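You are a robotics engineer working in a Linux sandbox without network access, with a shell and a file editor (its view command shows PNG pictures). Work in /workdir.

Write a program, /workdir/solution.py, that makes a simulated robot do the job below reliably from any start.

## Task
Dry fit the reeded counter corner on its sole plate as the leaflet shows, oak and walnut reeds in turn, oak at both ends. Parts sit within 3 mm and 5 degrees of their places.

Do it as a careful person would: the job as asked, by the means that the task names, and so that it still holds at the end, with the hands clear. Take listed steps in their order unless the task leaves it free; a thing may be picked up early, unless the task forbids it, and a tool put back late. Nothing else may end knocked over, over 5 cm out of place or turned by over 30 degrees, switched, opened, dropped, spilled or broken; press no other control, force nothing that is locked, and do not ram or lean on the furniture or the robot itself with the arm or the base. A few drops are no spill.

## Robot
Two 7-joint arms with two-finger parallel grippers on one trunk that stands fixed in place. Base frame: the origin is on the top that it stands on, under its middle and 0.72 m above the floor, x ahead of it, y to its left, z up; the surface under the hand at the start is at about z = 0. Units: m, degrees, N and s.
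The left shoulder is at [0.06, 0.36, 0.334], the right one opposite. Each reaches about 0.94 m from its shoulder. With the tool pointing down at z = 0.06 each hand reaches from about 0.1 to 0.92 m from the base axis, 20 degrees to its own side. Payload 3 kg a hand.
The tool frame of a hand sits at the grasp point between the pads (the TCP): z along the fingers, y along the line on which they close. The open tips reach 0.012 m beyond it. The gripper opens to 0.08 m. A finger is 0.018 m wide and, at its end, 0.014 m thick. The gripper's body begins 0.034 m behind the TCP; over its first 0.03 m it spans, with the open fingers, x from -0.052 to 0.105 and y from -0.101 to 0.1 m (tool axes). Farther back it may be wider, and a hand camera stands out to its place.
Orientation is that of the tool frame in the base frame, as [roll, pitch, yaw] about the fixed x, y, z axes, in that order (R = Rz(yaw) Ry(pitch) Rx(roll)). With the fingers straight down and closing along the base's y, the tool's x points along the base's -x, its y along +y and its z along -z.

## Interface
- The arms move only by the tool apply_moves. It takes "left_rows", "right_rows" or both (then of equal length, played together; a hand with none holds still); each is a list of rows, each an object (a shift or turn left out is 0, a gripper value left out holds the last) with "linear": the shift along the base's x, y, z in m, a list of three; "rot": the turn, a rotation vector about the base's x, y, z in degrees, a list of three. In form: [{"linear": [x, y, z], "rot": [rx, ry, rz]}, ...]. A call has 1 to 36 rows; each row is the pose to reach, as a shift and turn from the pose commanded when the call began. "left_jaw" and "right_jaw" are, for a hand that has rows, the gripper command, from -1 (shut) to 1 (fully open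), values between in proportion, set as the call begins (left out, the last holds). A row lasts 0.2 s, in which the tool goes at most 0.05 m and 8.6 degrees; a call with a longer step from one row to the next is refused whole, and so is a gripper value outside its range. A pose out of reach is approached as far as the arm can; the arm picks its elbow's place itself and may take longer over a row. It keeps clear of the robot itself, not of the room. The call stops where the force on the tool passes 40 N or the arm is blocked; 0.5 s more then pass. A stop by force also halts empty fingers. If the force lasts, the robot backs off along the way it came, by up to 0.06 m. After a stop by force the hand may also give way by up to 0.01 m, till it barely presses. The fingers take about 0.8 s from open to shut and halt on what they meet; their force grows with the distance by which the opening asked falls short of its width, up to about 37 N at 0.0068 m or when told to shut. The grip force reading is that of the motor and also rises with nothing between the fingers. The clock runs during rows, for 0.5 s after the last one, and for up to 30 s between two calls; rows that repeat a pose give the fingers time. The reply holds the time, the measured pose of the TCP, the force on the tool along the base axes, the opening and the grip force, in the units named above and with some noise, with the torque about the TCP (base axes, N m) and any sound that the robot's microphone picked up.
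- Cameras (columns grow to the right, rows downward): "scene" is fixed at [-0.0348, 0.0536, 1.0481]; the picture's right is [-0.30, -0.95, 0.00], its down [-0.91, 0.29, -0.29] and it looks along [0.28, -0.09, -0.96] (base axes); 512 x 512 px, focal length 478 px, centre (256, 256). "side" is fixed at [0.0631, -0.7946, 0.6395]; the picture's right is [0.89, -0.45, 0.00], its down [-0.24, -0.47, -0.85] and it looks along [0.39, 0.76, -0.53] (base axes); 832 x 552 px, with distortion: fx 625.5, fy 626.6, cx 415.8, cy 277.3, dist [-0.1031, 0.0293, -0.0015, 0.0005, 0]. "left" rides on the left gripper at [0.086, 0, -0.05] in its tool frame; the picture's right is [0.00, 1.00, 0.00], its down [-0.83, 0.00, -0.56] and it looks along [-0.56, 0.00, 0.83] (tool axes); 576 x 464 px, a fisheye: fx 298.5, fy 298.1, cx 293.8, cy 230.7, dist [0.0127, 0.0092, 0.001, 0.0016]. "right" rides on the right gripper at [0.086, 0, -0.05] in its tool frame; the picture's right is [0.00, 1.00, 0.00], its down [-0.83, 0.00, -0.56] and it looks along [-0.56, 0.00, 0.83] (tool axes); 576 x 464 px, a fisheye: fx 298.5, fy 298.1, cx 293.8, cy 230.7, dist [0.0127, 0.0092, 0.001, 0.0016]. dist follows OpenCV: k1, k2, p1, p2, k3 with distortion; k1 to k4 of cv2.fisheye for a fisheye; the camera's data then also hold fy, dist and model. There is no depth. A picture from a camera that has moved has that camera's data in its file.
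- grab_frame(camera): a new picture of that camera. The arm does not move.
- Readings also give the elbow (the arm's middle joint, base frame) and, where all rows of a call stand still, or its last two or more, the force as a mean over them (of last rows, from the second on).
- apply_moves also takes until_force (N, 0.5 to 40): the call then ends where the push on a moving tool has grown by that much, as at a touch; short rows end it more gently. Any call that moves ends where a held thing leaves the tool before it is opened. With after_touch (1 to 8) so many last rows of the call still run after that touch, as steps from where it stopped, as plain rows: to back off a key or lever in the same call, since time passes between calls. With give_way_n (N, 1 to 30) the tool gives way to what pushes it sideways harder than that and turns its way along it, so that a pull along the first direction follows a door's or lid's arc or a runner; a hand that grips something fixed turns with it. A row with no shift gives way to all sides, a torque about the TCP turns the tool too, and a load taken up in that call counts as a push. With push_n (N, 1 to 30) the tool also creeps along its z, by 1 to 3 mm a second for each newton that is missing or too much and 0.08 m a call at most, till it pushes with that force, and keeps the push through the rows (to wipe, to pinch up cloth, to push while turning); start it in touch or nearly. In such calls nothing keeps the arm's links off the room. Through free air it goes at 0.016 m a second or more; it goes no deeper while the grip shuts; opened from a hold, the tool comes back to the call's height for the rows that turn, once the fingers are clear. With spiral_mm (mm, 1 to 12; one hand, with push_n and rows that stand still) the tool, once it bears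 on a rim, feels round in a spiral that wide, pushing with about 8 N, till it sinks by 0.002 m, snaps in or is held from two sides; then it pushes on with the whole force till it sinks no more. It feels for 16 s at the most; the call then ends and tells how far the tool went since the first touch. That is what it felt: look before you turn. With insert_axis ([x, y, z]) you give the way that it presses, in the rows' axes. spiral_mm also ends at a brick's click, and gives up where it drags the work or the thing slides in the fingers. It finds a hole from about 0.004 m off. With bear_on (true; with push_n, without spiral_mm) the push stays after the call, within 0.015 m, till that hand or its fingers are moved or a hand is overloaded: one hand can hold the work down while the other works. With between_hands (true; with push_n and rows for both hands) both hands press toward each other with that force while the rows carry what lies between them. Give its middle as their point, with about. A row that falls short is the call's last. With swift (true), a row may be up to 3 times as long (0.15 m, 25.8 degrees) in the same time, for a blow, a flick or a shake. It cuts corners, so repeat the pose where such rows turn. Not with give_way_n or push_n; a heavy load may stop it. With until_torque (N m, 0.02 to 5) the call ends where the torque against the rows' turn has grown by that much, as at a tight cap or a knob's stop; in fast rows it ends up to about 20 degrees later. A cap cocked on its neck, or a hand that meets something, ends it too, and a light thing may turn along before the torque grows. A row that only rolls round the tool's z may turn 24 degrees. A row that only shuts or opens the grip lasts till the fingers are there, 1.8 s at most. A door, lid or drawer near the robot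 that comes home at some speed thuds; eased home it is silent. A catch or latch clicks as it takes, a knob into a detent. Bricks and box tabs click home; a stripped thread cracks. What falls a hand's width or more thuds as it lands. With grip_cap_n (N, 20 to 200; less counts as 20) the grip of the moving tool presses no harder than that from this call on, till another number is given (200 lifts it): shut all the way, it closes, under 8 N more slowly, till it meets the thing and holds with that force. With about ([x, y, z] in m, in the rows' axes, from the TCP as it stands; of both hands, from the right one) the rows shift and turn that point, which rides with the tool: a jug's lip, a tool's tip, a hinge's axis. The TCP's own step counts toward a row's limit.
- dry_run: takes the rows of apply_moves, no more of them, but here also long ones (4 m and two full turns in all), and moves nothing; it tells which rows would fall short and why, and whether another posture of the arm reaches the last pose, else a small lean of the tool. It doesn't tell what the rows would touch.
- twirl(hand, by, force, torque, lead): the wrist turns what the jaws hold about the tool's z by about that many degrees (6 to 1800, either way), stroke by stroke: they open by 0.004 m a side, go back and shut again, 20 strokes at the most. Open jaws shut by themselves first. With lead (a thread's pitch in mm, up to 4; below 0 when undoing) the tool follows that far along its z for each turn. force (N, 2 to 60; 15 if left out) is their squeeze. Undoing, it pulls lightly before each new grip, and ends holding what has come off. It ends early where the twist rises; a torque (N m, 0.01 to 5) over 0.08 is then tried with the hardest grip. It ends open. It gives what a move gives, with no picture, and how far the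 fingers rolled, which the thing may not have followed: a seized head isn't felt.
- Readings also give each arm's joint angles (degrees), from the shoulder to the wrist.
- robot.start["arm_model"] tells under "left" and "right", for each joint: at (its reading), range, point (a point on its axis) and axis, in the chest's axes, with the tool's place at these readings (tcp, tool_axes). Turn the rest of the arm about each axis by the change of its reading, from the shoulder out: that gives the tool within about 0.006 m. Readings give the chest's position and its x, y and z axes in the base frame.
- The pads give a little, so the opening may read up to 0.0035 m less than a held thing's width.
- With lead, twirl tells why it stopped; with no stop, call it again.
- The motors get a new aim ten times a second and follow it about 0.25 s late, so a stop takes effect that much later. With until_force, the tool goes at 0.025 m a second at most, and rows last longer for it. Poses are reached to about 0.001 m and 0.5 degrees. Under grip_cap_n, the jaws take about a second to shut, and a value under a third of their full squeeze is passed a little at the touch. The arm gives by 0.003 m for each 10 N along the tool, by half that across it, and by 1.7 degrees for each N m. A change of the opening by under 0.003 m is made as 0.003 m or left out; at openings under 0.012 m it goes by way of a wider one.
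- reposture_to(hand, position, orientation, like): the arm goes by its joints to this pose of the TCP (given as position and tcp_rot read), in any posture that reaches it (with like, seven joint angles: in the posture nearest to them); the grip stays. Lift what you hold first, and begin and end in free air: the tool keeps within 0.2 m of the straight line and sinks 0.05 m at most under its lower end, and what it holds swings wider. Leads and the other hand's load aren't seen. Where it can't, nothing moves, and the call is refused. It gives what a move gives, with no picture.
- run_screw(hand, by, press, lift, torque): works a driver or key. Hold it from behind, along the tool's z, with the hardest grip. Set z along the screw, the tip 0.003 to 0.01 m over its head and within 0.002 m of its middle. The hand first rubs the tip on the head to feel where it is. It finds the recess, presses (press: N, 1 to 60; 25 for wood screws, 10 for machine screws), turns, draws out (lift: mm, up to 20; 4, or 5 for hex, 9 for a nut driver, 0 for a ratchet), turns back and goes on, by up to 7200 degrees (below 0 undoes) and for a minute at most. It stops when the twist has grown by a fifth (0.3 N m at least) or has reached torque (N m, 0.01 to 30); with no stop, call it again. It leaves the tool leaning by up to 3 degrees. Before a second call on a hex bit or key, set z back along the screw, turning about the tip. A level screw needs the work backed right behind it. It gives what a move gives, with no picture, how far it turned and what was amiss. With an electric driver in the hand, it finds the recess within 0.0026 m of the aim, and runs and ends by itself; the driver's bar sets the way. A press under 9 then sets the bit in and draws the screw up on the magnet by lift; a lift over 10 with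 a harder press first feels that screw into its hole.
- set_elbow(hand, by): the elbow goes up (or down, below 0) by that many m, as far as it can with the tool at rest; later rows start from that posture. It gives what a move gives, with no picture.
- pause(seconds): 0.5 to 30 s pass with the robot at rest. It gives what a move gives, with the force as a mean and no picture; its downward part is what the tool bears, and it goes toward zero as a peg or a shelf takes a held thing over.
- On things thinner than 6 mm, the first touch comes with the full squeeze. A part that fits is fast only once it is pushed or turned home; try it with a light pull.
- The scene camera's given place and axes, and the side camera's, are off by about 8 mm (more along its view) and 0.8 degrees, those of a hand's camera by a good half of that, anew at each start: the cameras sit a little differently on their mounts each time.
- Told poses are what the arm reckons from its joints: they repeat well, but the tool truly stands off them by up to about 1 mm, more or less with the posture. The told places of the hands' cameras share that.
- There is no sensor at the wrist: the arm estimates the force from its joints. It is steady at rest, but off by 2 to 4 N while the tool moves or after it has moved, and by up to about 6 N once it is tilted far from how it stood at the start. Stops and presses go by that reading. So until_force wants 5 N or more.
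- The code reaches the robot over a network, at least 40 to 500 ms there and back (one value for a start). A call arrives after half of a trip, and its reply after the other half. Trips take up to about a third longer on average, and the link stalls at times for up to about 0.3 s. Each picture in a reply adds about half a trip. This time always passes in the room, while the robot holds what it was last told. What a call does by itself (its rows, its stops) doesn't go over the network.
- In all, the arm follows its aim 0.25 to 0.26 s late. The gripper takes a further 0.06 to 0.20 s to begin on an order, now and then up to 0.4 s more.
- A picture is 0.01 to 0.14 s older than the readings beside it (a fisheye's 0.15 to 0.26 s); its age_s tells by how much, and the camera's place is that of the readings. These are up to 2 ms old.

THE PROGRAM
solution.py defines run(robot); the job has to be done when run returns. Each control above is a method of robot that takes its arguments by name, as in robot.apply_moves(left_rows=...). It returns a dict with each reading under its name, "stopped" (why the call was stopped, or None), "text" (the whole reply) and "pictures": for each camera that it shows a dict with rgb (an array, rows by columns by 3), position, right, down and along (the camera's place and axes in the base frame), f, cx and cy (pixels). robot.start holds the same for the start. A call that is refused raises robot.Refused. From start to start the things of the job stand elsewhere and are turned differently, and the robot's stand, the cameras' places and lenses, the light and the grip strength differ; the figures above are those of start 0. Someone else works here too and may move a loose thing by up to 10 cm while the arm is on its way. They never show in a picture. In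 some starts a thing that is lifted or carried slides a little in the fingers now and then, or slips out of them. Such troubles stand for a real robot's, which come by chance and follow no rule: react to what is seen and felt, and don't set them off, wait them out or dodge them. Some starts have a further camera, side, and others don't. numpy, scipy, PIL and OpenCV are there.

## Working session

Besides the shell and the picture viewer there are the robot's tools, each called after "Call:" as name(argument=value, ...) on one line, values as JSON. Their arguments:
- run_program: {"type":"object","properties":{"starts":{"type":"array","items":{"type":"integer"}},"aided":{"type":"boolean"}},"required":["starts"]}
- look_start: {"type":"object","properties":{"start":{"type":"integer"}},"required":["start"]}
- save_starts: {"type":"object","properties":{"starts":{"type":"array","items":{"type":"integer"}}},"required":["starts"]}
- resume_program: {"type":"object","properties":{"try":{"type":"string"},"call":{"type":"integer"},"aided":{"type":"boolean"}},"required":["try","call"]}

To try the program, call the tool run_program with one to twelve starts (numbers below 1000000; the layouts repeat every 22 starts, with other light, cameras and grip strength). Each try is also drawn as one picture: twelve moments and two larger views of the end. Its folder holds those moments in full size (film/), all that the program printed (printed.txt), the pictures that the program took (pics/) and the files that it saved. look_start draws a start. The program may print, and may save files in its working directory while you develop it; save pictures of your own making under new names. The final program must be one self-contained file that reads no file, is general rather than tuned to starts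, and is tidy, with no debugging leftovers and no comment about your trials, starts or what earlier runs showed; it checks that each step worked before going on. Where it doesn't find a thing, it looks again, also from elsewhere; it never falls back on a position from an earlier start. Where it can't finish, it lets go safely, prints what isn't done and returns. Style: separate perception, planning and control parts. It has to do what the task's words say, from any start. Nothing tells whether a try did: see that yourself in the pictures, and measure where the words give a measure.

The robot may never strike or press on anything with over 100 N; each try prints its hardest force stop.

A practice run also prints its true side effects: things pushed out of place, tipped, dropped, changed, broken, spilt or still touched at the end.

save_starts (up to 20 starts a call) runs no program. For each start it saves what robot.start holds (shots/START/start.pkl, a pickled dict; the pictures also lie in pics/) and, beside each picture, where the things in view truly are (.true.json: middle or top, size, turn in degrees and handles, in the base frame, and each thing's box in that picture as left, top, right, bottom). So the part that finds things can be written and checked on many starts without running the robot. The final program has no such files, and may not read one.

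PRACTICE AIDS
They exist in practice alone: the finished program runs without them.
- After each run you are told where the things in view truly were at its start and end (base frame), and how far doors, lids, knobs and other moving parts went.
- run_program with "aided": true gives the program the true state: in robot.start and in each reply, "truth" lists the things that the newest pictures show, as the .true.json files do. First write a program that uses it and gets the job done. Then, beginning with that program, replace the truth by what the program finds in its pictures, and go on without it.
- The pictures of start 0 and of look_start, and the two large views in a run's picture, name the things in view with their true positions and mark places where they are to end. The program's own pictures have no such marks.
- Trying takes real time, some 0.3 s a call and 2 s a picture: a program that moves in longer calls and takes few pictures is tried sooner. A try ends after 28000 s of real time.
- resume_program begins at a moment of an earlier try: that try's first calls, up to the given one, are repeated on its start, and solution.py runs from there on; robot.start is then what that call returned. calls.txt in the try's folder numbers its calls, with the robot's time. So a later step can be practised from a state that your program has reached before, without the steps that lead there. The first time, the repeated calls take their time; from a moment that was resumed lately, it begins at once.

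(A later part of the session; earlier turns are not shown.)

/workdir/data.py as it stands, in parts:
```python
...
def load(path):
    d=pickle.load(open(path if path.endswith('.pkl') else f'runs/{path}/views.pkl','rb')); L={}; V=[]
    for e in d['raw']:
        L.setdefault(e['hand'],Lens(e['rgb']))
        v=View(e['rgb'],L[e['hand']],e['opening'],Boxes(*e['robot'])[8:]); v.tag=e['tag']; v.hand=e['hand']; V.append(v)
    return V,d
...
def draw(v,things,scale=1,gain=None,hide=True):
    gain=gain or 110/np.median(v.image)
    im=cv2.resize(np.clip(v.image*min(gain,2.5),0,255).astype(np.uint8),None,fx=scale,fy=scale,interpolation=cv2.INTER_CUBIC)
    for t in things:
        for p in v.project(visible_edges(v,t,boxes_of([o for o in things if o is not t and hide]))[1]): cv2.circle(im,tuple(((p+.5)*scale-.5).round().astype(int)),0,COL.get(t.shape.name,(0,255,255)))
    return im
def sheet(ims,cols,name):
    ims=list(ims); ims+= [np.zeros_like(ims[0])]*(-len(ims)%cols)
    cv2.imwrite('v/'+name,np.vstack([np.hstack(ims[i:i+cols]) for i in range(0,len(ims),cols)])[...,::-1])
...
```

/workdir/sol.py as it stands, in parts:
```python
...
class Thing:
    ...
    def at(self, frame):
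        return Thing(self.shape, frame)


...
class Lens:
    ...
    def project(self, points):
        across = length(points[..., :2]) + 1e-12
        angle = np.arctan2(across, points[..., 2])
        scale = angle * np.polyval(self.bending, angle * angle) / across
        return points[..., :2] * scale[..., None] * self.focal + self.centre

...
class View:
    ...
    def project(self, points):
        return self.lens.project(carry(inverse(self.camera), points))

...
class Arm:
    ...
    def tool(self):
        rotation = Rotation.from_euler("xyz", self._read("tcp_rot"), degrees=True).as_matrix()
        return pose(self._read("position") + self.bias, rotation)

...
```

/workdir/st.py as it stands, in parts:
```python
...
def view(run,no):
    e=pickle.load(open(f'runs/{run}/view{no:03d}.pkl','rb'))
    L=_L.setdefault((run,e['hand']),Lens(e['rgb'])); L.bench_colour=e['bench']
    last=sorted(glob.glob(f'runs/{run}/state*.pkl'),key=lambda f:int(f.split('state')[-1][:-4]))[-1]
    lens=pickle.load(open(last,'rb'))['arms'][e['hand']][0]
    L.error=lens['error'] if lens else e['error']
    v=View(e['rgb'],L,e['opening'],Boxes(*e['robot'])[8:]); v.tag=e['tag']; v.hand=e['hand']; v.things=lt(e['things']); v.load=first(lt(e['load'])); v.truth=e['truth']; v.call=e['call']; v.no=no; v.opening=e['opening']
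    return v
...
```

```bash
cd /workdir && for s in 33 41; do echo == $s; grep '^\[' runs/024_start$s/log.txt | grep -v "  load\|guide" | grep -A14 -B9 -m1 "MISHAP" | cut -c1-190; echo ...;  grep '^\[' runs/024_start$s/log.txt | grep "PLAN\|MISHAP\|RECOUNT" | tail -16 | cut -c1-170; done
```

```text
== 33
[448 2167s]    move left F [1.  0.2 1.8] w 11.2 z 126.9 stop: None 
[452 2175s]   seat v78 True
[452 2176s] PLAN 1s left dowel [ 579.85 -190.32   14.  ] -> slot15 cost 0.0/0.0/0.3 lean 0 open 32
[455 2185s]    _spot dowel v79 [-0.69  0.28 -0.    0.    0.    0.  ] sup 1.00 n 31
[458 2190s]    _spot dowel v80 [ 0.25 -0.36  0.    0.    0.    0.  ] sup 0.98 n 103
[460 2195s]    move left F [0.1 1.2 1.6] w 32.2 z 22.3 stop: None 
[474 2249s]    move left F [0.6 1.6 8.8] w 10.9 z 129.6 stop: None 
[475 2251s]    move left F [ 1.1  2.8 13. ] w 10.9 z 129.1 stop: None 
[479 2260s]   seat v83 False
[480 2262s] MISHAP the dowel does not seem to sit right [0.28 0.05 0.11]
[493 2330s] RECOUNT 34s lacking {'dowel': 1}
[533 2558s] RECOUNT 117s lacking {}
[533 2676s] PLAN 118s right dowel [ 476.26 -403.76   14.  ] -> slot15 cost 0.0/0.0/0.3 lean 0 open 32
[536 2699s]    _spot dowel v100 [ 0.36  0.02 -0.    0.    0.    0.  ] sup 1.00 n 28
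[539 2704s]    _spot dowel v101 [-0.25 -0.06 -0.    0.    0.    0.  ] sup 0.98 n 92
[541 2707s]    move right F [-0.3 -0.7  1.2] w 31.9 z 21.7 stop: None 
[555 2766s] MISHAP the right hand did not get where it was sent None
[558 2772s] MISHAP the right hand did not get where it was sent None
[564 2789s]    move right F [ 0.1 -0.9  0.3] w 10.9 z 21.8 stop: stopped in row 13 (right hand): the force on the tool changed by as much as was asked; the commanded pose now lies on the row
[568 2796s]    _check dowel v105 [ 0.75  0.58 -0.    0.    0.    0.  ] sup 1.00 n 29
[568 2958s] PLAN 162s right dowel [440.75  51.26  14.  ] -> slot15 cost 0.0/0.0/0.3 lean 0 open 32
[571 2981s]    _spot dowel v106 [ 0.07  0.13 -0.    0.    0.    0.  ] sup 1.00 n 28
[574 2987s]    _spot dowel v107 [ 0.08 -0.33  0.    0.    0.    0.  ] sup 1.00 n 92
[576 2991s]    move right F [ 0.  -0.3 -0.3] w 31.9 z 22.0 stop: None 
...
[384 1980s] PLAN 1s left walnut reed [443.9  400.55  58.5 ] -> slot12 cost 0.0/0.0/0.5 lean 0 open 41
[408 2046s] PLAN 1s left walnut reed [498.07 430.29  58.5 ] -> slot13 cost 0.0/0.0/0.5 lean 0 open 41
[430 2118s] PLAN 10s left dowel [ 197.08 -308.55   14.  ] -> slot14 cost 2.5/0.0/0.5 lean 15 open 24
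[452 2176s] PLAN 1s left dowel [ 579.85 -190.32   14.  ] -> slot15 cost 0.0/0.0/0.3 lean 0 open 32
[480 2262s] MISHAP the dowel does not seem to sit right [0.28 0.05 0.11]
[493 2330s] RECOUNT 34s lacking {'dowel': 1}
[533 2558s] RECOUNT 117s lacking {}
[533 2676s] PLAN 118s right dowel [ 476.26 -403.76   14.  ] -> slot15 cost 0.0/0.0/0.3 lean 0 open 32
[555 2766s] MISHAP the right hand did not get where it was sent None
[558 2772s] MISHAP the right hand did not get where it was sent None
[568 2958s] PLAN 162s right dowel [440.75  51.26  14.  ] -> slot15 cost 0.0/0.0/0.3 lean 0 open 32
[711 3534s] MISHAP the dowel does not seem to sit right [0.28 0.05 0.11]
[723 3578s] RECOUNT 11s lacking {'dowel': 1}
[765 3714s] RECOUNT 23s lacking {'dowel': 2}
[765 3714s] PLAN 0s None
[810 3868s] RECOUNT 36s lacking {'dowel': 2}
== 41
[95 1086s]    move left F [ 0.4  1.5 -1.1] w 41.5 z 98.3 stop: None 
[102 1143s]    move left F [-0.2  0.6 -0.4] w 21.1 z 98.6 stop: None 
[106 1154s]    _check walnut reed v25 [-2.86 -0.16  0.    0.    0.    0.  ] sup 0.87 n 90
[106 1160s] PLAN 6s left dowel [483.05 -85.04  14.  ] -> [ 300.   -389.31   14.  ] cost 0.0/0.0/0.0 lean 0 open 32
[109 1178s]    _spot dowel v26 [-0.45  0.56 -0.    0.    0.    0.  ] sup 1.00 n 30
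[112 1185s]    _spot dowel v27 [ 0.18 -0.19  0.   -0.   -0.   -0.  ] sup 1.00 n 100
[114 1191s]    move left F [-0.3  0.3 -0.9] w 32.0 z 21.9 stop: None 
[121 1238s]    move left F [0.  0.1 0.5] w 10.9 z 53.7 stop: None clock: 297.2
[125 1249s]    _check dowel v29 [-1.   -0.13  0.    0.    0.    0.  ] sup 0.00 n 33
[126 1253s] MISHAP the dowel does not seem to sit right [ 0.3  -0.39  0.01]
[140 1300s] RECOUNT 5s lacking {}
[140 1306s] PLAN 5s left stud [431.49 -33.1    9.  ] -> slot0 cost 6.6/0.0/0.0 lean 0 open 34
[144 1328s]    _spot stud v34 [-0.13  0.22 -0.   -0.    0.   -0.09] sup 0.95 n 138
[147 1337s]    _spot stud v35 [-0.47  0.05  0.   -0.    0.    0.16] sup 0.93 n 264
[149 1342s]    move left F [-0.6  0.5 -0.5] w 34.0 z 13.4 stop: None 
[159 1380s]    move left F [-0.7 -0.2 -0.4] w 21.4 z 114.4 stop: None 
[160 1383s]    move left F [-0.9 -0.4  2.2] w 21.4 z 104.1 stop: None 
[164 1392s]   seat v37 True
[164 1393s] PLAN 1s left stud [ 245.51 -286.92   51.  ] -> slot1 cost 0.0/0.0/0.0 lean 0 open 38
[168 1404s]    _spot stud v38 [ 0.16  0.58  0.    0.   -0.   -1.18] sup 0.87 n 96
[171 1410s]    _spot stud v39 [-0.18 -0.15  0.    0.   -0.    0.3 ] sup 0.88 n 230
[173 1415s]    move left F [-0.4 -0.1 -0.1] w 38.4 z 80.3 stop: None 
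[182 1483s]    move left F [-0.8  1.1 -0.4] w 17.3 z 98.7 stop: None 
[183 1485s]    move left F [-1.7  3.5  5.8] w 17.3 z 88.5 stop: None 
...
[140 1300s] RECOUNT 5s lacking {}
[140 1306s] PLAN 5s left stud [431.49 -33.1    9.  ] -> slot0 cost 6.6/0.0/0.0 lean 0 open 34
[164 1393s] PLAN 1s left stud [ 245.51 -286.92   51.  ] -> slot1 cost 0.0/0.0/0.0 lean 0 open 38
[187 1497s] PLAN 1s left stud [200.34  10.21  51.  ] -> slot2 cost 0.0/0.0/0.0 lean 0 open 38
[209 1586s] PLAN 13s right stud [ 551.5  -629.74    9.  ] -> drag cost 0.0/1.6/0.0 lean 14 open 40
[218 1614s] MISHAP the stud is not where it was [ 0.55 -0.63  0.01]
[232 1664s] RECOUNT 6s lacking {}
[232 1681s] PLAN 17s None
[273 1853s] RECOUNT 42s lacking {}
[273 1865s] PLAN 12s None
[284 1917s] MISHAP the left arm was held up on its way
[312 2008s] RECOUNT 18s lacking {}
[312 2031s] PLAN 23s None
[356 2191s] RECOUNT 22s lacking {}
[356 2213s] PLAN 22s None
[397 2357s] RECOUNT 30s lacking {}
```

```bash
cd /workdir && grep '^\[' runs/024_start33/log.txt | awk -F'[][ ]' '$2>=461 && $2<=480 || $2>=577 && $2<=640' | cut -c1-150 | head -60; echo; grep '^\[' runs/024_start41/log.txt | awk -F'[][ ]' '$2>=114 && $2<=126 || $2>=209 && $2<=232' | cut -c1-420; sed -n 120,124p runs/024_start41/calls.txt | cut -c1-200
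```

```text
[466 2219s]   load v81 [ 0.86 -0.08 -0.82 -0.02 28.63  0.  ] sup 0.91 n 35
[466 2219s]   guide [ 0.05  1.08  0.25 -0.01  0.19  0.19]
[471 2240s]   load v82 [-5.78 -0.14  1.75  0.07 -5.25 -0.04] sup 0.85 n 31
[471 2240s]   guide [0.27 0.97 0.14 0.01 0.2  0.21]
[474 2249s]    move left F [0.6 1.6 8.8] w 10.9 z 129.6 stop: None 
[475 2251s]    move left F [ 1.1  2.8 13. ] w 10.9 z 129.1 stop: None 
[479 2260s]   seat v83 False
[480 2262s] MISHAP the dowel does not seem to sit right [0.28 0.05 0.11]
[582 3015s]   load v108 [ 0.03  0.06 -0.18  0.03 -0.34 -0.  ] sup 0.70 n 25
[582 3015s]   guide [ 1.55 -0.    0.04 -0.12  0.31 -0.04]
[585 3032s]    move right F [-5.6 -2.5  3.1] w 11.2 z 137.8 stop: stopped in row 4 (right hand): the force on the tool changed by as much as was asked
[587 3043s]    move right F [-5.4  0.3  2.3] w 11.2 z 138.1 stop: stopped in row 4 (right hand): the force on the tool changed by as much as was asked
[589 3050s]    move right F [-3.8 -0.9  1.8] w 11.2 z 138.0 stop: stopped in row 4 (right hand): the force on the tool changed by as much as was asked
[591 3057s]    move right F [-3.  -2.3  1.7] w 11.2 z 137.6 stop: stopped in row 5 (right hand): the force on the tool changed by as much as was asked
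[593 3066s]    move right F [-4.4 -1.2  2.2] w 11.2 z 138.2 stop: stopped in row 4 (right hand): the force on the tool changed by as much as was asked
[595 3072s]    move right F [-4.3  0.7  3.8] w 11.2 z 137.3 stop: stopped in row 5 (right hand): the force on the tool changed by as much as was asked
[597 3080s]    move right F [-3.9 -0.9  3. ] w 11.2 z 138.0 stop: stopped in row 5 (right hand): the force on the tool changed by as much as was asked
[599 3088s]    move right F [-3.4 -1.9  3.9] w 11.2 z 137.3 stop: stopped in row 5 (right hand): the force on the tool changed by as much as was asked
[601 3094s]    move right F [-5.2 -3.5  5.3] w 11.2 z 138.1 stop: stopped in row 4 (right hand): the force on the tool changed by as much as was asked
[603 3103s]    move right F [-6.1  0.8  4.3] w 11.2 z 138.2 stop: stopped in row 5 (right hand): the force on the tool changed by as much as was asked
[605 3111s]    move right F [-5.5 -3.7  4.1] w 11.2 z 138.0 stop: stopped in row 4 (right hand): the force on the tool changed by as much as was asked
[607 3121s]    move right F [-3.7 -0.4  3.6] w 11.2 z 137.3 stop: stopped in row 5 (right hand): the force on the tool changed by as much as was asked
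[609 3129s]    move right F [-4.2 -0.2  4. ] w 11.2 z 137.9 stop: stopped in row 4 (right hand): the force on the tool changed by as much as was asked
[611 3138s]    move right F [-5.6 -3.1  4.3] w 11.2 z 136.7 stop: stopped in row 4 (right hand): the force on the tool changed by as much as was asked
[613 3147s]    move right F [-4.9 -3.6  5.3] w 11.2 z 137.9 stop: stopped in row 4 (right hand): the force on the tool changed by as much as was asked
[617 3159s]   load v109 [ 11.51  -0.25   6.57  -2.03 -14.48  -0.44] sup 0.88 n 62
[617 3159s]   guide [ 0.41 -0.58 -0.01 -0.1   0.2   0.01]
[622 3181s]   load v110 [-0.61 -0.11  0.29 -0.94  0.33 -0.26] sup 0.99 n 62
[622 3181s]   guide [ 0.29 -0.43  0.08  0.01 -0.04 -0.08]
[625 3190s]    move right F [-1.2 -1.2  9.7] w 11.2 z 133.9 stop: None 
[627 3198s]    move right F [-0.1 -2.5  1.2] w 11.2 z 134.1 stop: stopped in row 7 (right hand): the force on the tool changed by as much as was asked
[629 3204s]    move right F [0.4 0.4 1.6] w 11.2 z 135.5 stop: stopped in row 7 (right hand): the force on the tool changed by as much as was asked; t
[631 3210s]    move right F [ 1.6 -2.2  8.3] w 11.2 z 134.0 stop: None 
[633 3217s]    move right F [-1.3 -3.2  7.7] w 11.2 z 134.0 stop: None 
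[635 3225s]    move right F [0.7 0.2 1.2] w 11.2 z 134.0 stop: stopped in row 7 (right hand): the force on the tool changed by as much as was asked; t
[637 3230s]    move right F [-1.  -1.6  8.4] w 11.2 z 134.0 stop: None 
[639 3236s]    move right F [-1.2 -3.1  8.4] w 11.2 z 133.9 stop: None 

[114 1191s]    move left F [-0.3  0.3 -0.9] w 32.0 z 21.9 stop: None 
[120 1228s]   load v28 [-3.2  -0.    0.55 -0.07  5.89  0.01] sup 0.73 n 29
[121 1238s]    move left F [0.  0.1 0.5] w 10.9 z 53.7 stop: None clock: 297.2
[125 1249s]    _check dowel v29 [-1.   -0.13  0.    0.    0.    0.  ] sup 0.00 n 33
[126 1253s] MISHAP the dowel does not seem to sit right [ 0.3  -0.39  0.01]
[209 1573s]   seat v45 True
[209 1586s] PLAN 13s right stud [ 551.5  -629.74    9.  ] -> drag cost 0.0/1.6/0.0 lean 14 open 40
[215 1607s]    _spot stud v46 [ 0.4   1.46 -0.    0.   -0.   -0.01] sup 0.97 n 90
[218 1614s]    _spot stud v47 [-0.   -0.   -0.   -0.    0.    0.01] sup 0.98 n 90
[218 1614s] MISHAP the stud is not where it was [ 0.55 -0.63  0.01]
[232 1664s] RECOUNT 6s lacking {}
[232 1681s] PLAN 17s None
120 290.4 s grab_frame
121 297.2 s apply_moves
122 299.5 s apply_moves
123 301.4 s apply_moves
124 302.6 s pause
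```

```bash
cd /workdir && grep -A9 '^\[121 ' runs/024_start41/log.txt | cut -c1-300; grep -h -c "clock" runs/024_start*/log.txt | tr '\n' ' '; cat > t29.py <<'E'
from st import *
def crop(v,things,c,half=60,scale=3):
    im=draw(v,things,scale); p=((v.project(np.array([c]))[0]+.5)*scale).astype(int); h=half*scale
    im=cv2.copyMakeBorder(im,h,h,h,h,cv2.BORDER_CONSTANT); p=np.clip(p,0,np.array(im.shape[1::-1])-2*h)
    return im[p[1]:p[1]+2*h,p[0]:p[0]+2*h]
if __name__=='__main__':
    ims=[]
    for n in (81,82,83,108,109,110):
        v=view('024_start33',n); L=[v.load.at(v.tool@v.load.pose)] if v.load else []
        ims.append(crop(v,L,v.tool[:3,3]+v.tool[:3,2]*.02 if L else np.array([.28,.05,.11]),70,3))
    sheet(ims,3,'a.png')
E
python3 t29.py
```

```text
[121 1238s]    move left F [0.  0.1 0.5] w 10.9 z 53.7 stop: None clock: 297.2
left_position: [0.3004, -0.391, 0.0537]
left_tcp_rot: [-179.9, 4.3, -60.0]
left_ft_force: [0.0, 0.1, 0.5]
left_moment: [-0.09, -0.04, -0.24]
left_grip_width: 0.0109
left_finger_force: 38.2
left_joint angles: [71.3, 78.7, 2.4, 30.4, -1.6, 75.0, -16
[125 1249s]    _check dowel v29 [-1.   -0.13  0.    0.    0.    0.  ] sup 0.00 n 33
[126 1253s] MISHAP the dowel does not seem to sit right [ 0.3  -0.39  0.01]
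0 0 1 0 0 0 0 0 0 0 1 0 
```

View /workdir/v/a.png

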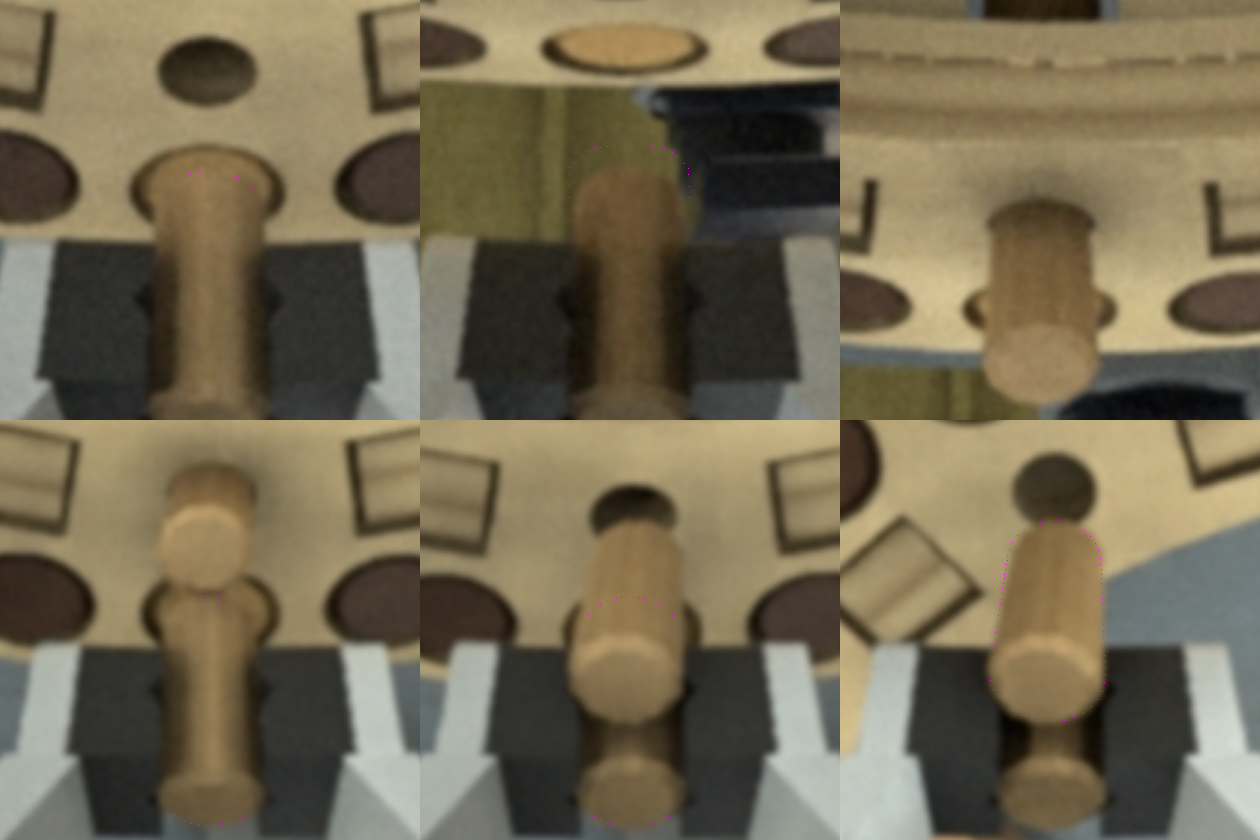

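```bash
cd /workdir && ls runs/024_start41/film | tail -4; python3 - <<'E'
import cv2,glob,numpy as np
ims=[]
for s in (41,24,26,40):
    f=sorted(glob.glob(f'runs/024_start{s}/film/*'))
    f=[x for x in f if 'scene' in x or True]
    im=cv2.imread(f[11]); ims.append(cv2.resize(im,(680,680),interpolation=cv2.INTER_CUBIC))
cv2.imwrite('v/a.png',np.vstack([np.hstack(ims[:2]),np.hstack(ims[2:])]))
E
for s in 24 26; do echo == $s; grep '^\[' runs/024_start$s/log.txt | grep "PLAN\|MISHAP\|RECOUNT" | grep -B1 -A4 "MISHAP" | cut -c1-150 | head -34; done
```

```text
08_431s.png
09_548s.png
10_800s.png
11_953s.png
== 24
[184 1346s] PLAN 1s right top rib [203.99 229.93   9.  ] -> slot4 cost 0.0/0.1/0.0 lean 0 open 78
[198 1393s] MISHAP the top rib slipped out of the right hand [0.22 0.23 0.09]
[211 1438s] RECOUNT 7s lacking {}
[211 1438s] PLAN 0s right top rib [220.35 230.62   9.  ] -> slot4 cost 0.0/0.0/0.0 lean 0 open 78
[236 1529s] PLAN 1s right oak reed [391.08 218.24  58.5 ] -> slot5 cost 0.0/0.0/0.5 lean 0 open 41
[258 1610s] PLAN 1s right oak reed [375.34 324.55  58.5 ] -> slot6 cost 0.0/0.0/0.5 lean 0 open 41
--
[302 1778s] PLAN 2s left oak reed [426.86 359.83  58.5 ] -> slot8 cost 0.0/0.2/0.5 lean 0 open 41
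[314 1812s] MISHAP the oak reed slipped out of the left hand [0.43 0.36 0.16]
[326 1886s] RECOUNT 35s lacking {'oak reed': 1}
[366 2062s] RECOUNT 49s lacking {'oak reed': 1}
[366 2066s] PLAN 4s left oak reed [359.81 431.68  58.5 ] -> slot8 cost 0.0/2.1/0.5 lean 0 open 41
[377 2123s] MISHAP the oak reed slipped out of the left hand [0.36 0.43 0.17]
[389 2210s] RECOUNT 50s lacking {}
[389 2216s] PLAN 6s left oak reed [344.71 481.4   28.88] -> slot8 cost 1.3/0.5/0.5 lean 51 open 41
[411 2323s] PLAN 15s None
[455 2443s] RECOUNT 7s lacking {}
== 26
[68 841s] PLAN 10s right top rib [262.67 386.31   9.  ] -> [ 429.37 -116.15   35.  ] cost 3.0/0.4/0.0 lean 14 open 78
[79 895s] MISHAP the right hand did not get where it was sent None
[80 909s] PLAN 11s left top rib [263.48 385.79   9.  ] -> [284.2  469.51   9.  ] cost 4.3/1.4/0.7 lean 30 open 78
[104 999s] PLAN 1s right stud [337.04 151.55  51.  ] -> slot0 cost 0.0/0.0/0.0 lean 0 open 38
[127 1108s] PLAN 0s right stud [335.83 -21.25  51.  ] -> slot1 cost 0.0/0.0/0.0 lean 0 open 38
[149 1177s] PLAN 0s right stud [202.91  49.75  51.  ] -> slot2 cost 0.0/0.0/0.0 lean 0 open 38
--
[333 1828s] PLAN 4s left walnut reed [423.77 342.53  58.5 ] -> slot13 cost 0.0/0.2/0.6 lean 0 open 41
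[343 1853s] MISHAP the walnut reed slipped out of the left hand [0.42 0.34 0.17]
[355 1900s] RECOUNT 13s lacking {'walnut reed': 1}
[395 2122s] RECOUNT 107s lacking {}
[395 2140s] PLAN 18s right walnut reed [435.56 325.79  75.36] -> slot10 cost 1.4/0.0/0.8 lean 7 open 41
[402 2178s] PLAN 1s right walnut reed [478.96 312.89  58.5 ] -> slot10 cost 0.0/0.0/0.5 lean 0 open 41
```

View /workdir/v/a.png

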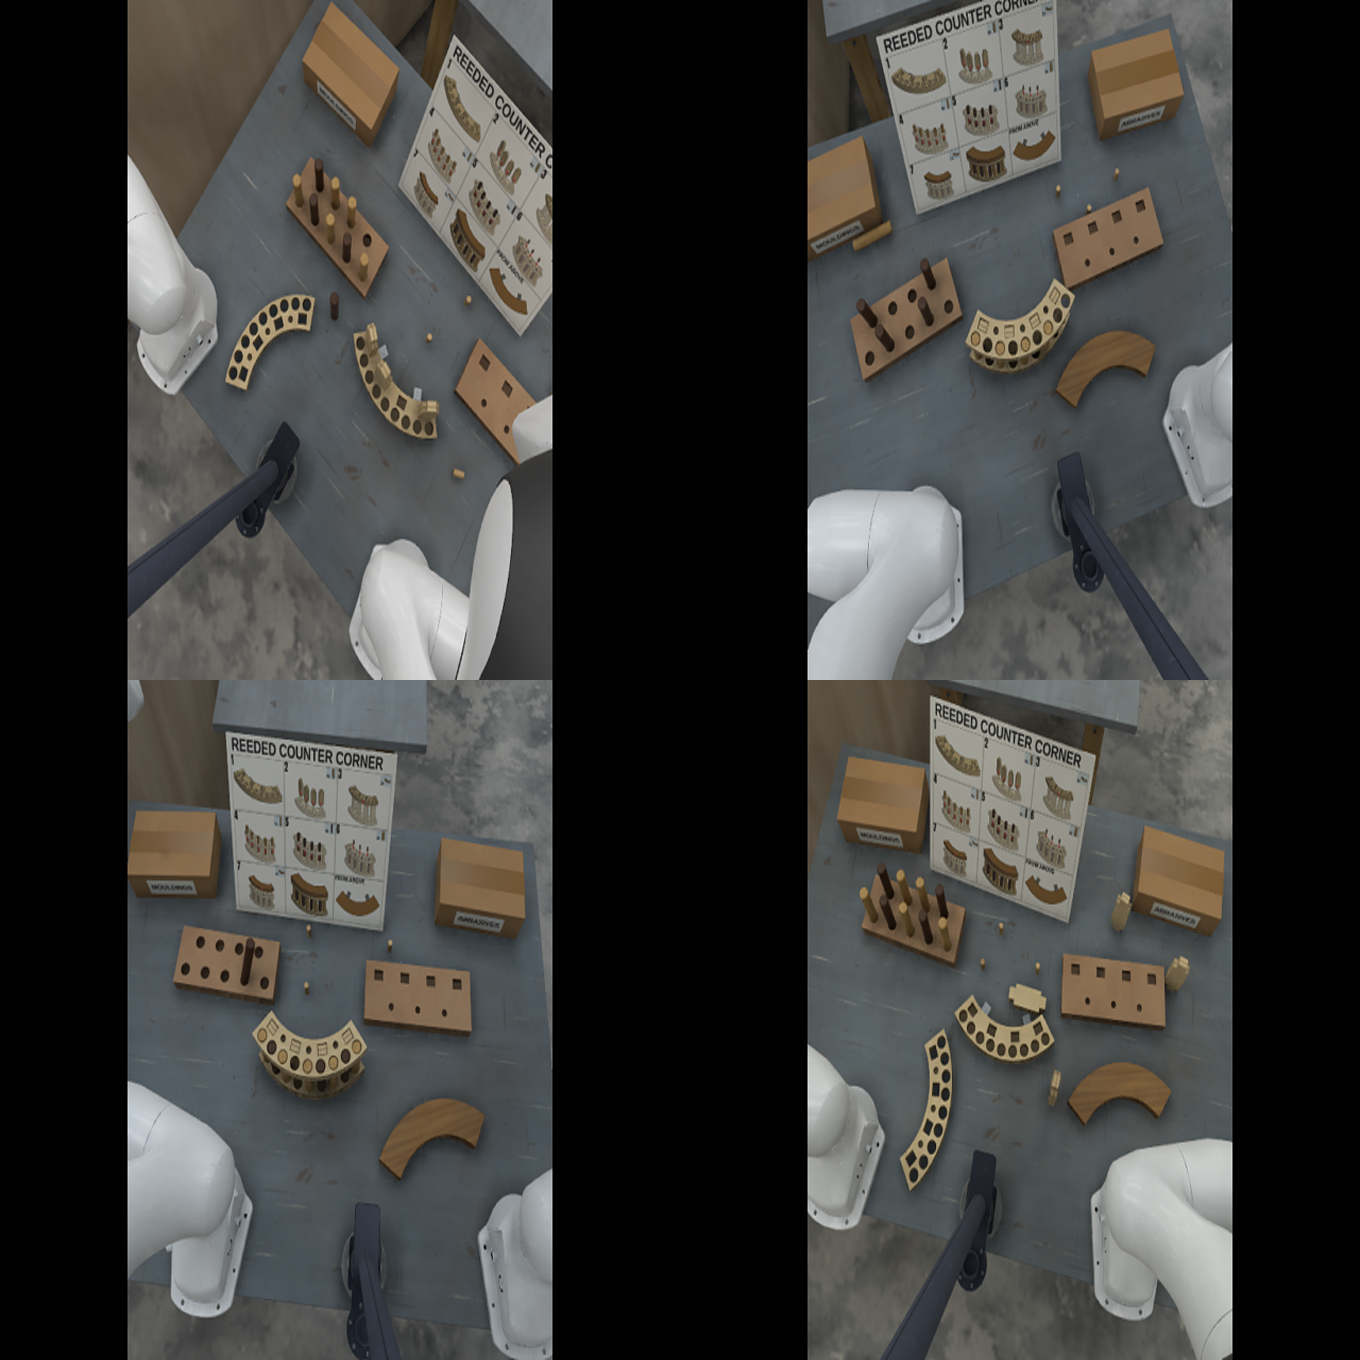

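```bash
cd /workdir && grep '^\[' runs/024_start26/log.txt | awk -F'[][ ]' '$2>=395' | grep -v "guide\|   move\|  load" | cut -c1-170 | tail -22;  grep '^\[' runs/024_start40/log.txt | awk -F'[][ ]' '$2>=68 && $2<=150' | cut -c1-170 | grep -v "_spot\|load" | head -20; cat src/20_perception.py
```

```text
[395 2122s] RECOUNT 107s lacking {}
[395 2140s] PLAN 18s right walnut reed [435.56 325.79  75.36] -> slot10 cost 1.4/0.0/0.8 lean 7 open 41
[398 2170s]    _spot walnut reed v79 [ 2.53  1.22 -0.    1.43 -2.37 -1.12] sup 1.00 n 32
[401 2175s]    _spot walnut reed v80 [-3.11 -0.03 -6.19 -2.04  1.73  1.02] sup 0.97 n 74
[402 2178s] PLAN 1s right walnut reed [478.96 312.89  58.5 ] -> slot10 cost 0.0/0.0/0.5 lean 0 open 41
[405 2184s]    _spot walnut reed v81 [1.22 0.41 0.   0.   0.   0.  ] sup 0.99 n 44
[408 2189s]    _spot walnut reed v82 [-0.01  0.   -0.    0.    0.    0.  ] sup 0.99 n 44
[424 2238s] PLAN 1s left walnut reed [428.83 449.58  58.5 ] -> slot13 cost 0.0/0.0/0.6 lean 0 open 41
[429 2248s]    _spot walnut reed v84 [-0.22  1.1   0.    0.    0.    0.  ] sup 0.98 n 46
[432 2253s]    _spot walnut reed v85 [0.03 0.05 0.   0.   0.   0.  ] sup 0.96 n 134
[448 2308s] PLAN 11s left walnut reed [485.23 475.14  58.5 ] -> slot12 cost 0.0/0.0/2.2 lean 0 open 41
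[451 2316s]    _spot walnut reed v87 [ 0.51  0.26 -0.    0.    0.    0.  ] sup 0.96 n 47
[454 2321s]    _spot walnut reed v88 [0.14 0.05 0.   0.   0.   0.  ] sup 0.95 n 134
[470 2363s] PLAN 0s None
[511 2473s] RECOUNT 15s lacking {}
[511 2473s] PLAN 0s None
[555 2589s] RECOUNT 3s lacking {}
[555 2589s] PLAN 0s None
[598 2686s] RECOUNT 4s lacking {}
[598 2686s] PLAN 0s None
[639 2779s] RECOUNT 2s lacking {}
[640 2784s] END open 5 rss 283
[73 908s]    move left F [ 0.6 -0.1 -0.2] w 24.4 z 21.7 stop: None 
[80 936s]    move left F [0.  0.  0.2] w 11.0 z 21.7 stop: stopped in row 13 (left hand): the force on the tool changed by as much as was asked; the commanded pose now li
[84 946s]    _check dowel v21 [ 0.35 -0.03 -0.    0.    0.    0.  ] sup 1.00 n 31
[84 966s] PLAN 19s left cap [ 217.51 -318.6    11.  ] -> drag cost 0.0/0.2/0.0 lean 0 open 0
[93 1002s]    move left F [ 0.8 -0.3  1.6] w 0.0 z 34.9 stop: stopped in row 6 (left hand): the force on the tool changed by as much as was asked; the commanded pose now 
[94 1007s]    move left F [-1.2  1.   0.2] w 0.0 z 34.9 stop: stopped in row 9 (left hand): the force on the tool passed its limit at 40 N (the readings are from after th
[97 1015s] MISHAP the cap is not where it was [ 0.26 -0.31  0.01]
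[109 1064s] RECOUNT 10s lacking {}
[109 1077s] PLAN 13s left cap [ 225.19 -318.03   11.  ] -> drag cost 0.0/0.0/0.0 lean 0 open 0
[118 1110s]    move left F [ 0.1 -0.4  1.2] w 0.0 z 35.0 stop: stopped in row 6 (left hand): the force on the tool changed by as much as was asked; the commanded pose now
[119 1114s]    move left F [ 0.  -0.2  1.2] w 0.0 z 34.9 stop: stopped in row 6 (left hand): the force on the tool passed its limit at 40 N (the readings are from after t
[122 1122s] MISHAP the cap is not where it was [ 0.27 -0.31  0.01]
[135 1174s] RECOUNT 14s lacking {}
[135 1194s] PLAN 20s left cap [ 228.57 -317.59   11.  ] -> drag cost 0.0/0.0/0.0 lean 29 open 0
[143 1237s]    move left F [ 0.5  0.2 -1.1] w 0.0 z 38.0 stop: stopped in row 6 (left hand): the force on the tool changed by as much as was asked; the commanded pose now
[144 1242s]    move left F [-3.7 -0.4  7.6] w 0.0 z 37.8 stop: None 
[147 1249s] MISHAP the cap is not where it was [ 0.26 -0.31  0.01]
# =============================================================================
# Perception: pictures
# =============================================================================

# Each material's range of hue (degrees), saturation and brightness, in log colour ratios against the bench top.
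MATERIALS = {"plywood": ((52, 66), (0.21, 0.49), (-0.7, 1.2)),
             "oak": ((55, 68), (0.45, 0.92), (-1.1, 0.9)),
             "oak board": ((47, 58), (0.40, 0.75), (-1.1, 0.5)),
             "walnut": ((20, 55), (0.25, 0.98), (-3.0, -0.22)),
             "beech": ((49, 62), (0.28, 0.60), (-1.0, 0.8)),
             "fibreboard": ((40, 50), (0.30, 0.56), (-1.1, 0.6)),
             "card": ((47, 59), (0.32, 0.70), (-0.9, 0.7)),
             "paper": ((-200, 200), (-1.0, 0.17), (0.2, 3.0))}


def lookup(image, pixels):
    """Values of an image at a two-dimensional array of sub-pixel places."""
    return cv2.remap(image, pixels.astype(np.float32), None, cv2.INTER_LINEAR, borderMode=cv2.BORDER_REPLICATE)


class Lens:
    """A hand's fisheye camera, with what has been learnt of how it sits on its mount."""

    def __init__(self, picture):
        self.focal = np.array([picture["f"], picture["fy"]])
        self.centre = np.array([picture["cx"], picture["cy"]])
        self.bending = np.r_[picture["dist"][::-1], 1.0]
        self.size = np.array(picture["rgb"].shape[1::-1])
        self.error = EYE
        self.bench_colour = None
        grid = np.stack(np.meshgrid(*[np.arange(0, n, 2) for n in self.size]), -1)
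        self.coarse_rays = self.rays(grid)

    def project(self, points):
        across = length(points[..., :2]) + 1e-12
        angle = np.arctan2(across, points[..., 2])
        scale = angle * np.polyval(self.bending, angle * angle) / across
        return points[..., :2] * scale[..., None] * self.focal + self.centre

    def rays(self, pixels):
        flat = (pixels - self.centre) / self.focal
        angle = bent = length(flat)
        for _ in range(6):
            angle = bent / np.polyval(self.bending, angle * angle)
        return np.concatenate([unit(flat) * np.sin(angle)[..., None], np.cos(angle)[..., None]], -1)

    def covers(self, pixels, border=6):
        inside = np.abs(pixels - (self.size - 1) / 2) < (self.size - 1) / 2 - border
        return inside[..., 0] & inside[..., 1] & (length(pixels - self.centre) < 1.06 * self.focal[0] - border)


class View:
    """One picture of a hand's camera, with the pose of the tool and the robot's parts at that moment."""

    def __init__(self, picture, lens, opening, links):
        axes = np.array([picture["right"], picture["down"], picture["along"]]).T
        self.told = pose(picture["position"], Rotation.from_matrix(axes).as_matrix())
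        self.tool = self.told @ inverse(CAMERA_MOUNT)
        self.lens = lens
        self.robot = (fingers(opening).grown(1 * MM) + PALM[:2]).placed(self.tool) + links
        self.image = cv2.GaussianBlur(picture["rgb"].astype(np.float32), (0, 0), 0.7)
        if lens.bench_colour is None:
            lens.bench_colour = self._bench_colour()

    @property
    def camera(self):
        return self.told @ self.lens.error

    @property
    def eye(self):
        return self.camera[:3, 3]

    def project(self, points):
        return self.lens.project(carry(inverse(self.camera), points))

    def _bench_colour(self):
        """The log colour of the bench top, which is cooler than what stands on it and darker than the leaflet."""
        spots = lattice(np.arange(0.1, 0.6, 0.01), np.arange(-0.4, 0.4, 0.01), [0])
        colours = np.log(self.colours(spots[self.sees(spots, Boxes())]) + 4)
        warmth = colours[:, 0] - colours[:, 2]
        return np.median(colours[warmth < np.percentile(warmth, 40)], 0)

    def colours(self, points):
        return lookup(self.image, self.project(points)[None])[0] if len(points) else np.zeros((0, 3))

    def likeness(self, material, colours=None):
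        """From 0 to 1, how much each pixel, or each of the given colours, looks like a material."""
        logs = np.log((self.image if colours is None else colours) + 4) - self.lens.bench_colour
        red, yellow = np.moveaxis(-np.diff(logs), -1, 0)
        measures = np.degrees(np.arctan2(yellow, red)), np.hypot(red, yellow), logs[..., 1]
        like = 1.0
        for values, (low, high), blur in zip(measures, MATERIALS[material], (2.5, 0.04, 0.1)):
            like = like * ramp(values, low - blur, low + blur) * ramp(-values, -high - blur, -high + blur)
        return like

    def sees(self, points, blockers, slack=1 * MM):
        """Which points lie in the picture with neither the robot nor a blocker in front of them."""
        seen = self.lens.covers(self.project(points))
        rays = points[seen] - self.eye
        seen[seen] = (self.robot + blockers).hits(self.eye, unit(rays)) > length(rays) - slack
        return seen

    def depths(self, boxes):
        """A half-size picture of the distance to the nearest of the boxes."""
        rays = self.lens.coarse_rays
        return boxes.placed(inverse(self.camera)).hits(np.zeros(3), rays.reshape(-1, 3)).reshape(rays.shape[:2])


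# =============================================================================
# Perception: fitting a model's edges to pictures
# =============================================================================

@dataclass
class Trace:
    """Edges found in one view: the model's points, the normals there and the pixels found."""
    view: View
    points: np.ndarray
    normals: np.ndarray
    pixels: np.ndarray
    weights: np.ndarray
    sharp: np.ndarray

    def misses(self, frame):
        """How many pixels each edge lies from the model, and how that changes as the model's point moves."""
        world = carry(frame, self.points)
        along = dot(self.view.project(world[:, None] + np.r_[np.zeros((1, 3)), 1e-5 * np.eye(3)]),
                    self.normals[:, None])
        return world, dot(self.pixels, self.normals) - along[:, 0], (along[:, 1:] - along[:, :1]) / 1e-5


def visible_edges(view, thing, blockers):
    """Those samples of a thing's edges that a view should show, with the way out of the thing at each."""
    shape = thing.shape
    edges = shape.edges @ thing.pose[:3, :3].T
    edges[:, 0] += thing.pose[:3, 3]
    facing = dot(edges[:, 2:], view.eye - edges[:, :1]) > 0
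    outline = facing[:, 0] != facing[:, 1]
    index = np.flatnonzero(np.where(shape.rims, facing[:, 0], outline))
    if shape is STUD:
        blockers = blockers + thing.boxes.grown(-1.6 * MM)
    index = index[view.sees(edges[index, 0], blockers)]
    outward = edges[index, 3] + np.where(shape.rims[index, None], 0.0, edges[index, 2])
    return index, edges[index, 0], edges[index, 1], outward, outline[index]


def trace_edges(view, thing, blockers, doubt):
    """Look for each visible edge of a thing within `doubt` metres of where it should be."""
    shape = thing.shape
    index, world, tangents, outward, outline = visible_edges(view, thing, blockers)
    if len(index) < 8:
        return None
    pixels = view.project(world)
    along = view.project(world + 1e-4 * tangents) - pixels
    weights = np.minimum(1.0, length(along) * shape.spacing / 1e-4 / 2.5)
    along = unit(along)
    normals = along[:, ::-1] * (1, -1)
    normals *= np.sign(dot(view.project(world + 1e-4 * outward) - pixels, normals))[:, None]

    reach = np.clip(doubt * view.lens.focal[0] / np.median(length(world - view.eye)), 2.0, 16.0)
    steps = np.arange(-np.ceil(reach) - 3, np.ceil(reach) + 3.1, 0.5)
    line = pixels[:, None] + normals[:, None] * steps[:, None]
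    colours = sum(lookup(view.image, line + k * along[:, None]) for k in (-1, 0, 1)) / 3
    slopes = 2 * gaussian_filter1d(colours, 1.0, axis=1, order=1) / (colours.mean((1, 2))[:, None, None] + 10)
    inside = np.roll(colours, 4, 1)
    darkening = np.maximum(-slopes[..., :2].mean(-1), 0)
    if shape.bright:
        strength = darkening
    else:
        like = view.likeness(shape.material, inside)
        own = unit((inside * (like[..., None] + 0.01)).sum(1))[:, None]
        shading = dot(slopes, own)
        tinting = length(slopes - shading[..., None] * own)
        strength = np.where(outline[:, None], np.hypot(2.5 * tinting, 0.3 * shading), darkening) * (0.3 + 0.7 * like)

    peaks = (strength >= np.roll(strength, 1, 1)) & (strength > np.roll(strength, -1, 1)) & (np.abs(steps) <= reach)
    best = (peaks * strength * np.exp(-0.5 * (steps / (0.7 * reach)) ** 2)).argmax(1).clip(1, len(steps) - 2)
    rows = np.arange(len(best))
    before, top, after = (strength[rows, best + k] for k in (-1, 0, 1))
    offsets = steps[best] + 0.25 * np.clip((before - after) / (before - 2 * top + after - 1e-9), -1, 1)
    sharp = ramp(top, 0.025, 0.07) * peaks[rows, best]
    return Trace(view, shape.edges[index, 0], normals, pixels + normals * offsets[:, None], weights, sharp)


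def trust(trace, misses, tolerance):
    """Weights that fade out faint edges and strays; neighbouring samples err alike, so each counts little."""
    return trace.weights * trace.sharp / (1 + (misses / tolerance) ** 2) ** 2


def tolerance_of(misses):
    return max(0.7, 2.0 * np.median(np.abs(misses)))


def narrowing(doubt):
    return [doubt, doubt / 1.5, doubt / 2.5, min(doubt / 4, 1.5 * MM), min(doubt / 4, 1 * MM)]


@dataclass
class Fit:
    """A fitted pose, the share of its visible edges that the pictures bear out, and how many those are."""
    pose: np.ndarray
    support: float
    count: float

    def holds(self, support=0.5):
        return self.support > support and self.count > 8


def support_of(traces, frame):
    total = sum(t.weights.sum() for t in traces)
    borne = sum((t.weights * t.sharp * ramp(-np.abs(t.misses(frame)[1]), -1.6, -0.8)).sum() for t in traces)
    return Fit(frame, borne / max(total, 1e-9), total)


def fit_pose(views, thing, blockers, freedom, doubt, frame=None):
    """Move a thing until its edges lie on those of the views.

    `freedom` tells how far it may be expected to shift (m) and turn (degrees) along and about
    the axes of `frame`, which by default are the base's axes through its middle.
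    """
    frame = pose(thing.middle) if frame is None else frame
    stiffness = np.diag(1 / np.maximum(np.r_[freedom[:3], np.radians(freedom[3:])], 1e-7) ** 2)
    start, moved, traces = inverse(frame) @ thing.pose, EYE, []
    for reach in narrowing(doubt):
        now = thing.at(frame @ moved @ start)
        traces = [t for t in (trace_edges(v, now, blockers, reach) for v in views) if t]
        for _ in range(3 if traces else 0):
            matrix, vector = stiffness.copy(), -stiffness @ untwist(moved)
            for trace in traces:
                world, misses, slopes = trace.misses(frame @ moved @ start)
                slopes = slopes @ frame[:3, :3]
                rows = np.c_[slopes, cross(carry(inverse(frame), world), slopes)]
                weighted = rows.T * trust(trace, misses, tolerance_of(misses))
                matrix, vector = matrix + weighted @ rows, vector + weighted @ misses
            moved = twist(np.linalg.solve(matrix, vector)) @ moved
    fit = support_of(traces, frame @ moved @ start)
    if thing.shape.round:
        unspun = pose(fit.pose[:3, 3], thing.pose[:3, :3])
        fit.pose = tipped(unspun, fit.pose[:3, 3], thing.pose[:3, 2], fit.pose[:3, 2])
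    return fit


def resting(distance, degrees):
    """The freedom of a thing that stays flat on what bears it."""
    return (distance, distance, 0, 0, 0, degrees)


def calibrate(views, plate, blockers):
    """Learn how a camera sits on its mount from views of the sole plate, and return the plate's fit."""
    lens = views[0].lens
    stiffness = np.diag(1 / np.r_[[0.008] * 3, np.radians([0.8] * 3), 1.0, 1.0, 1.0] ** 2)
    frame, middle = plate.pose, pose(plate.middle)
    for doubt in (12 * MM, 4 * MM):
        traces = []
        for view in views:
            alone = fit_pose([view], plate.at(frame), blockers, (doubt, doubt, doubt / 2, 0.7, 0.7, 4), doubt)
            if alone.holds(0.7) and alone.count > 120:
                traces.append(trace_edges(view, plate.at(alone.pose), blockers, 1 * MM))
        if len(traces) < 3:
            return Fit(frame, 0.0, 0.0)
        for _ in range(8):
            matrix, vector = stiffness.copy(), -stiffness @ np.r_[untwist(lens.error), 0, 0, 0]
            tolerance = tolerance_of(np.concatenate([trace.misses(frame)[1] for trace in traces]))
            for trace in traces:
                world, misses, slopes = trace.misses(frame)
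                camera = trace.view.camera
                local = slopes @ camera[:3, :3]
                rows = np.c_[-local, -cross(carry(inverse(camera), world), local),
                             slopes[:, :2], cross(world - middle[:3, 3], slopes)[:, 2]]
                weighted = rows.T * trust(trace, misses, tolerance)
                matrix, vector = matrix + weighted @ rows, vector + weighted @ misses
            step = np.linalg.solve(matrix, vector)
            lens.error = lens.error @ twist(step[:6])
            frame = middle @ twist(np.r_[step[6:8], 0, 0, 0, step[8]]) @ inverse(middle) @ frame
    return support_of(traces, frame)
```

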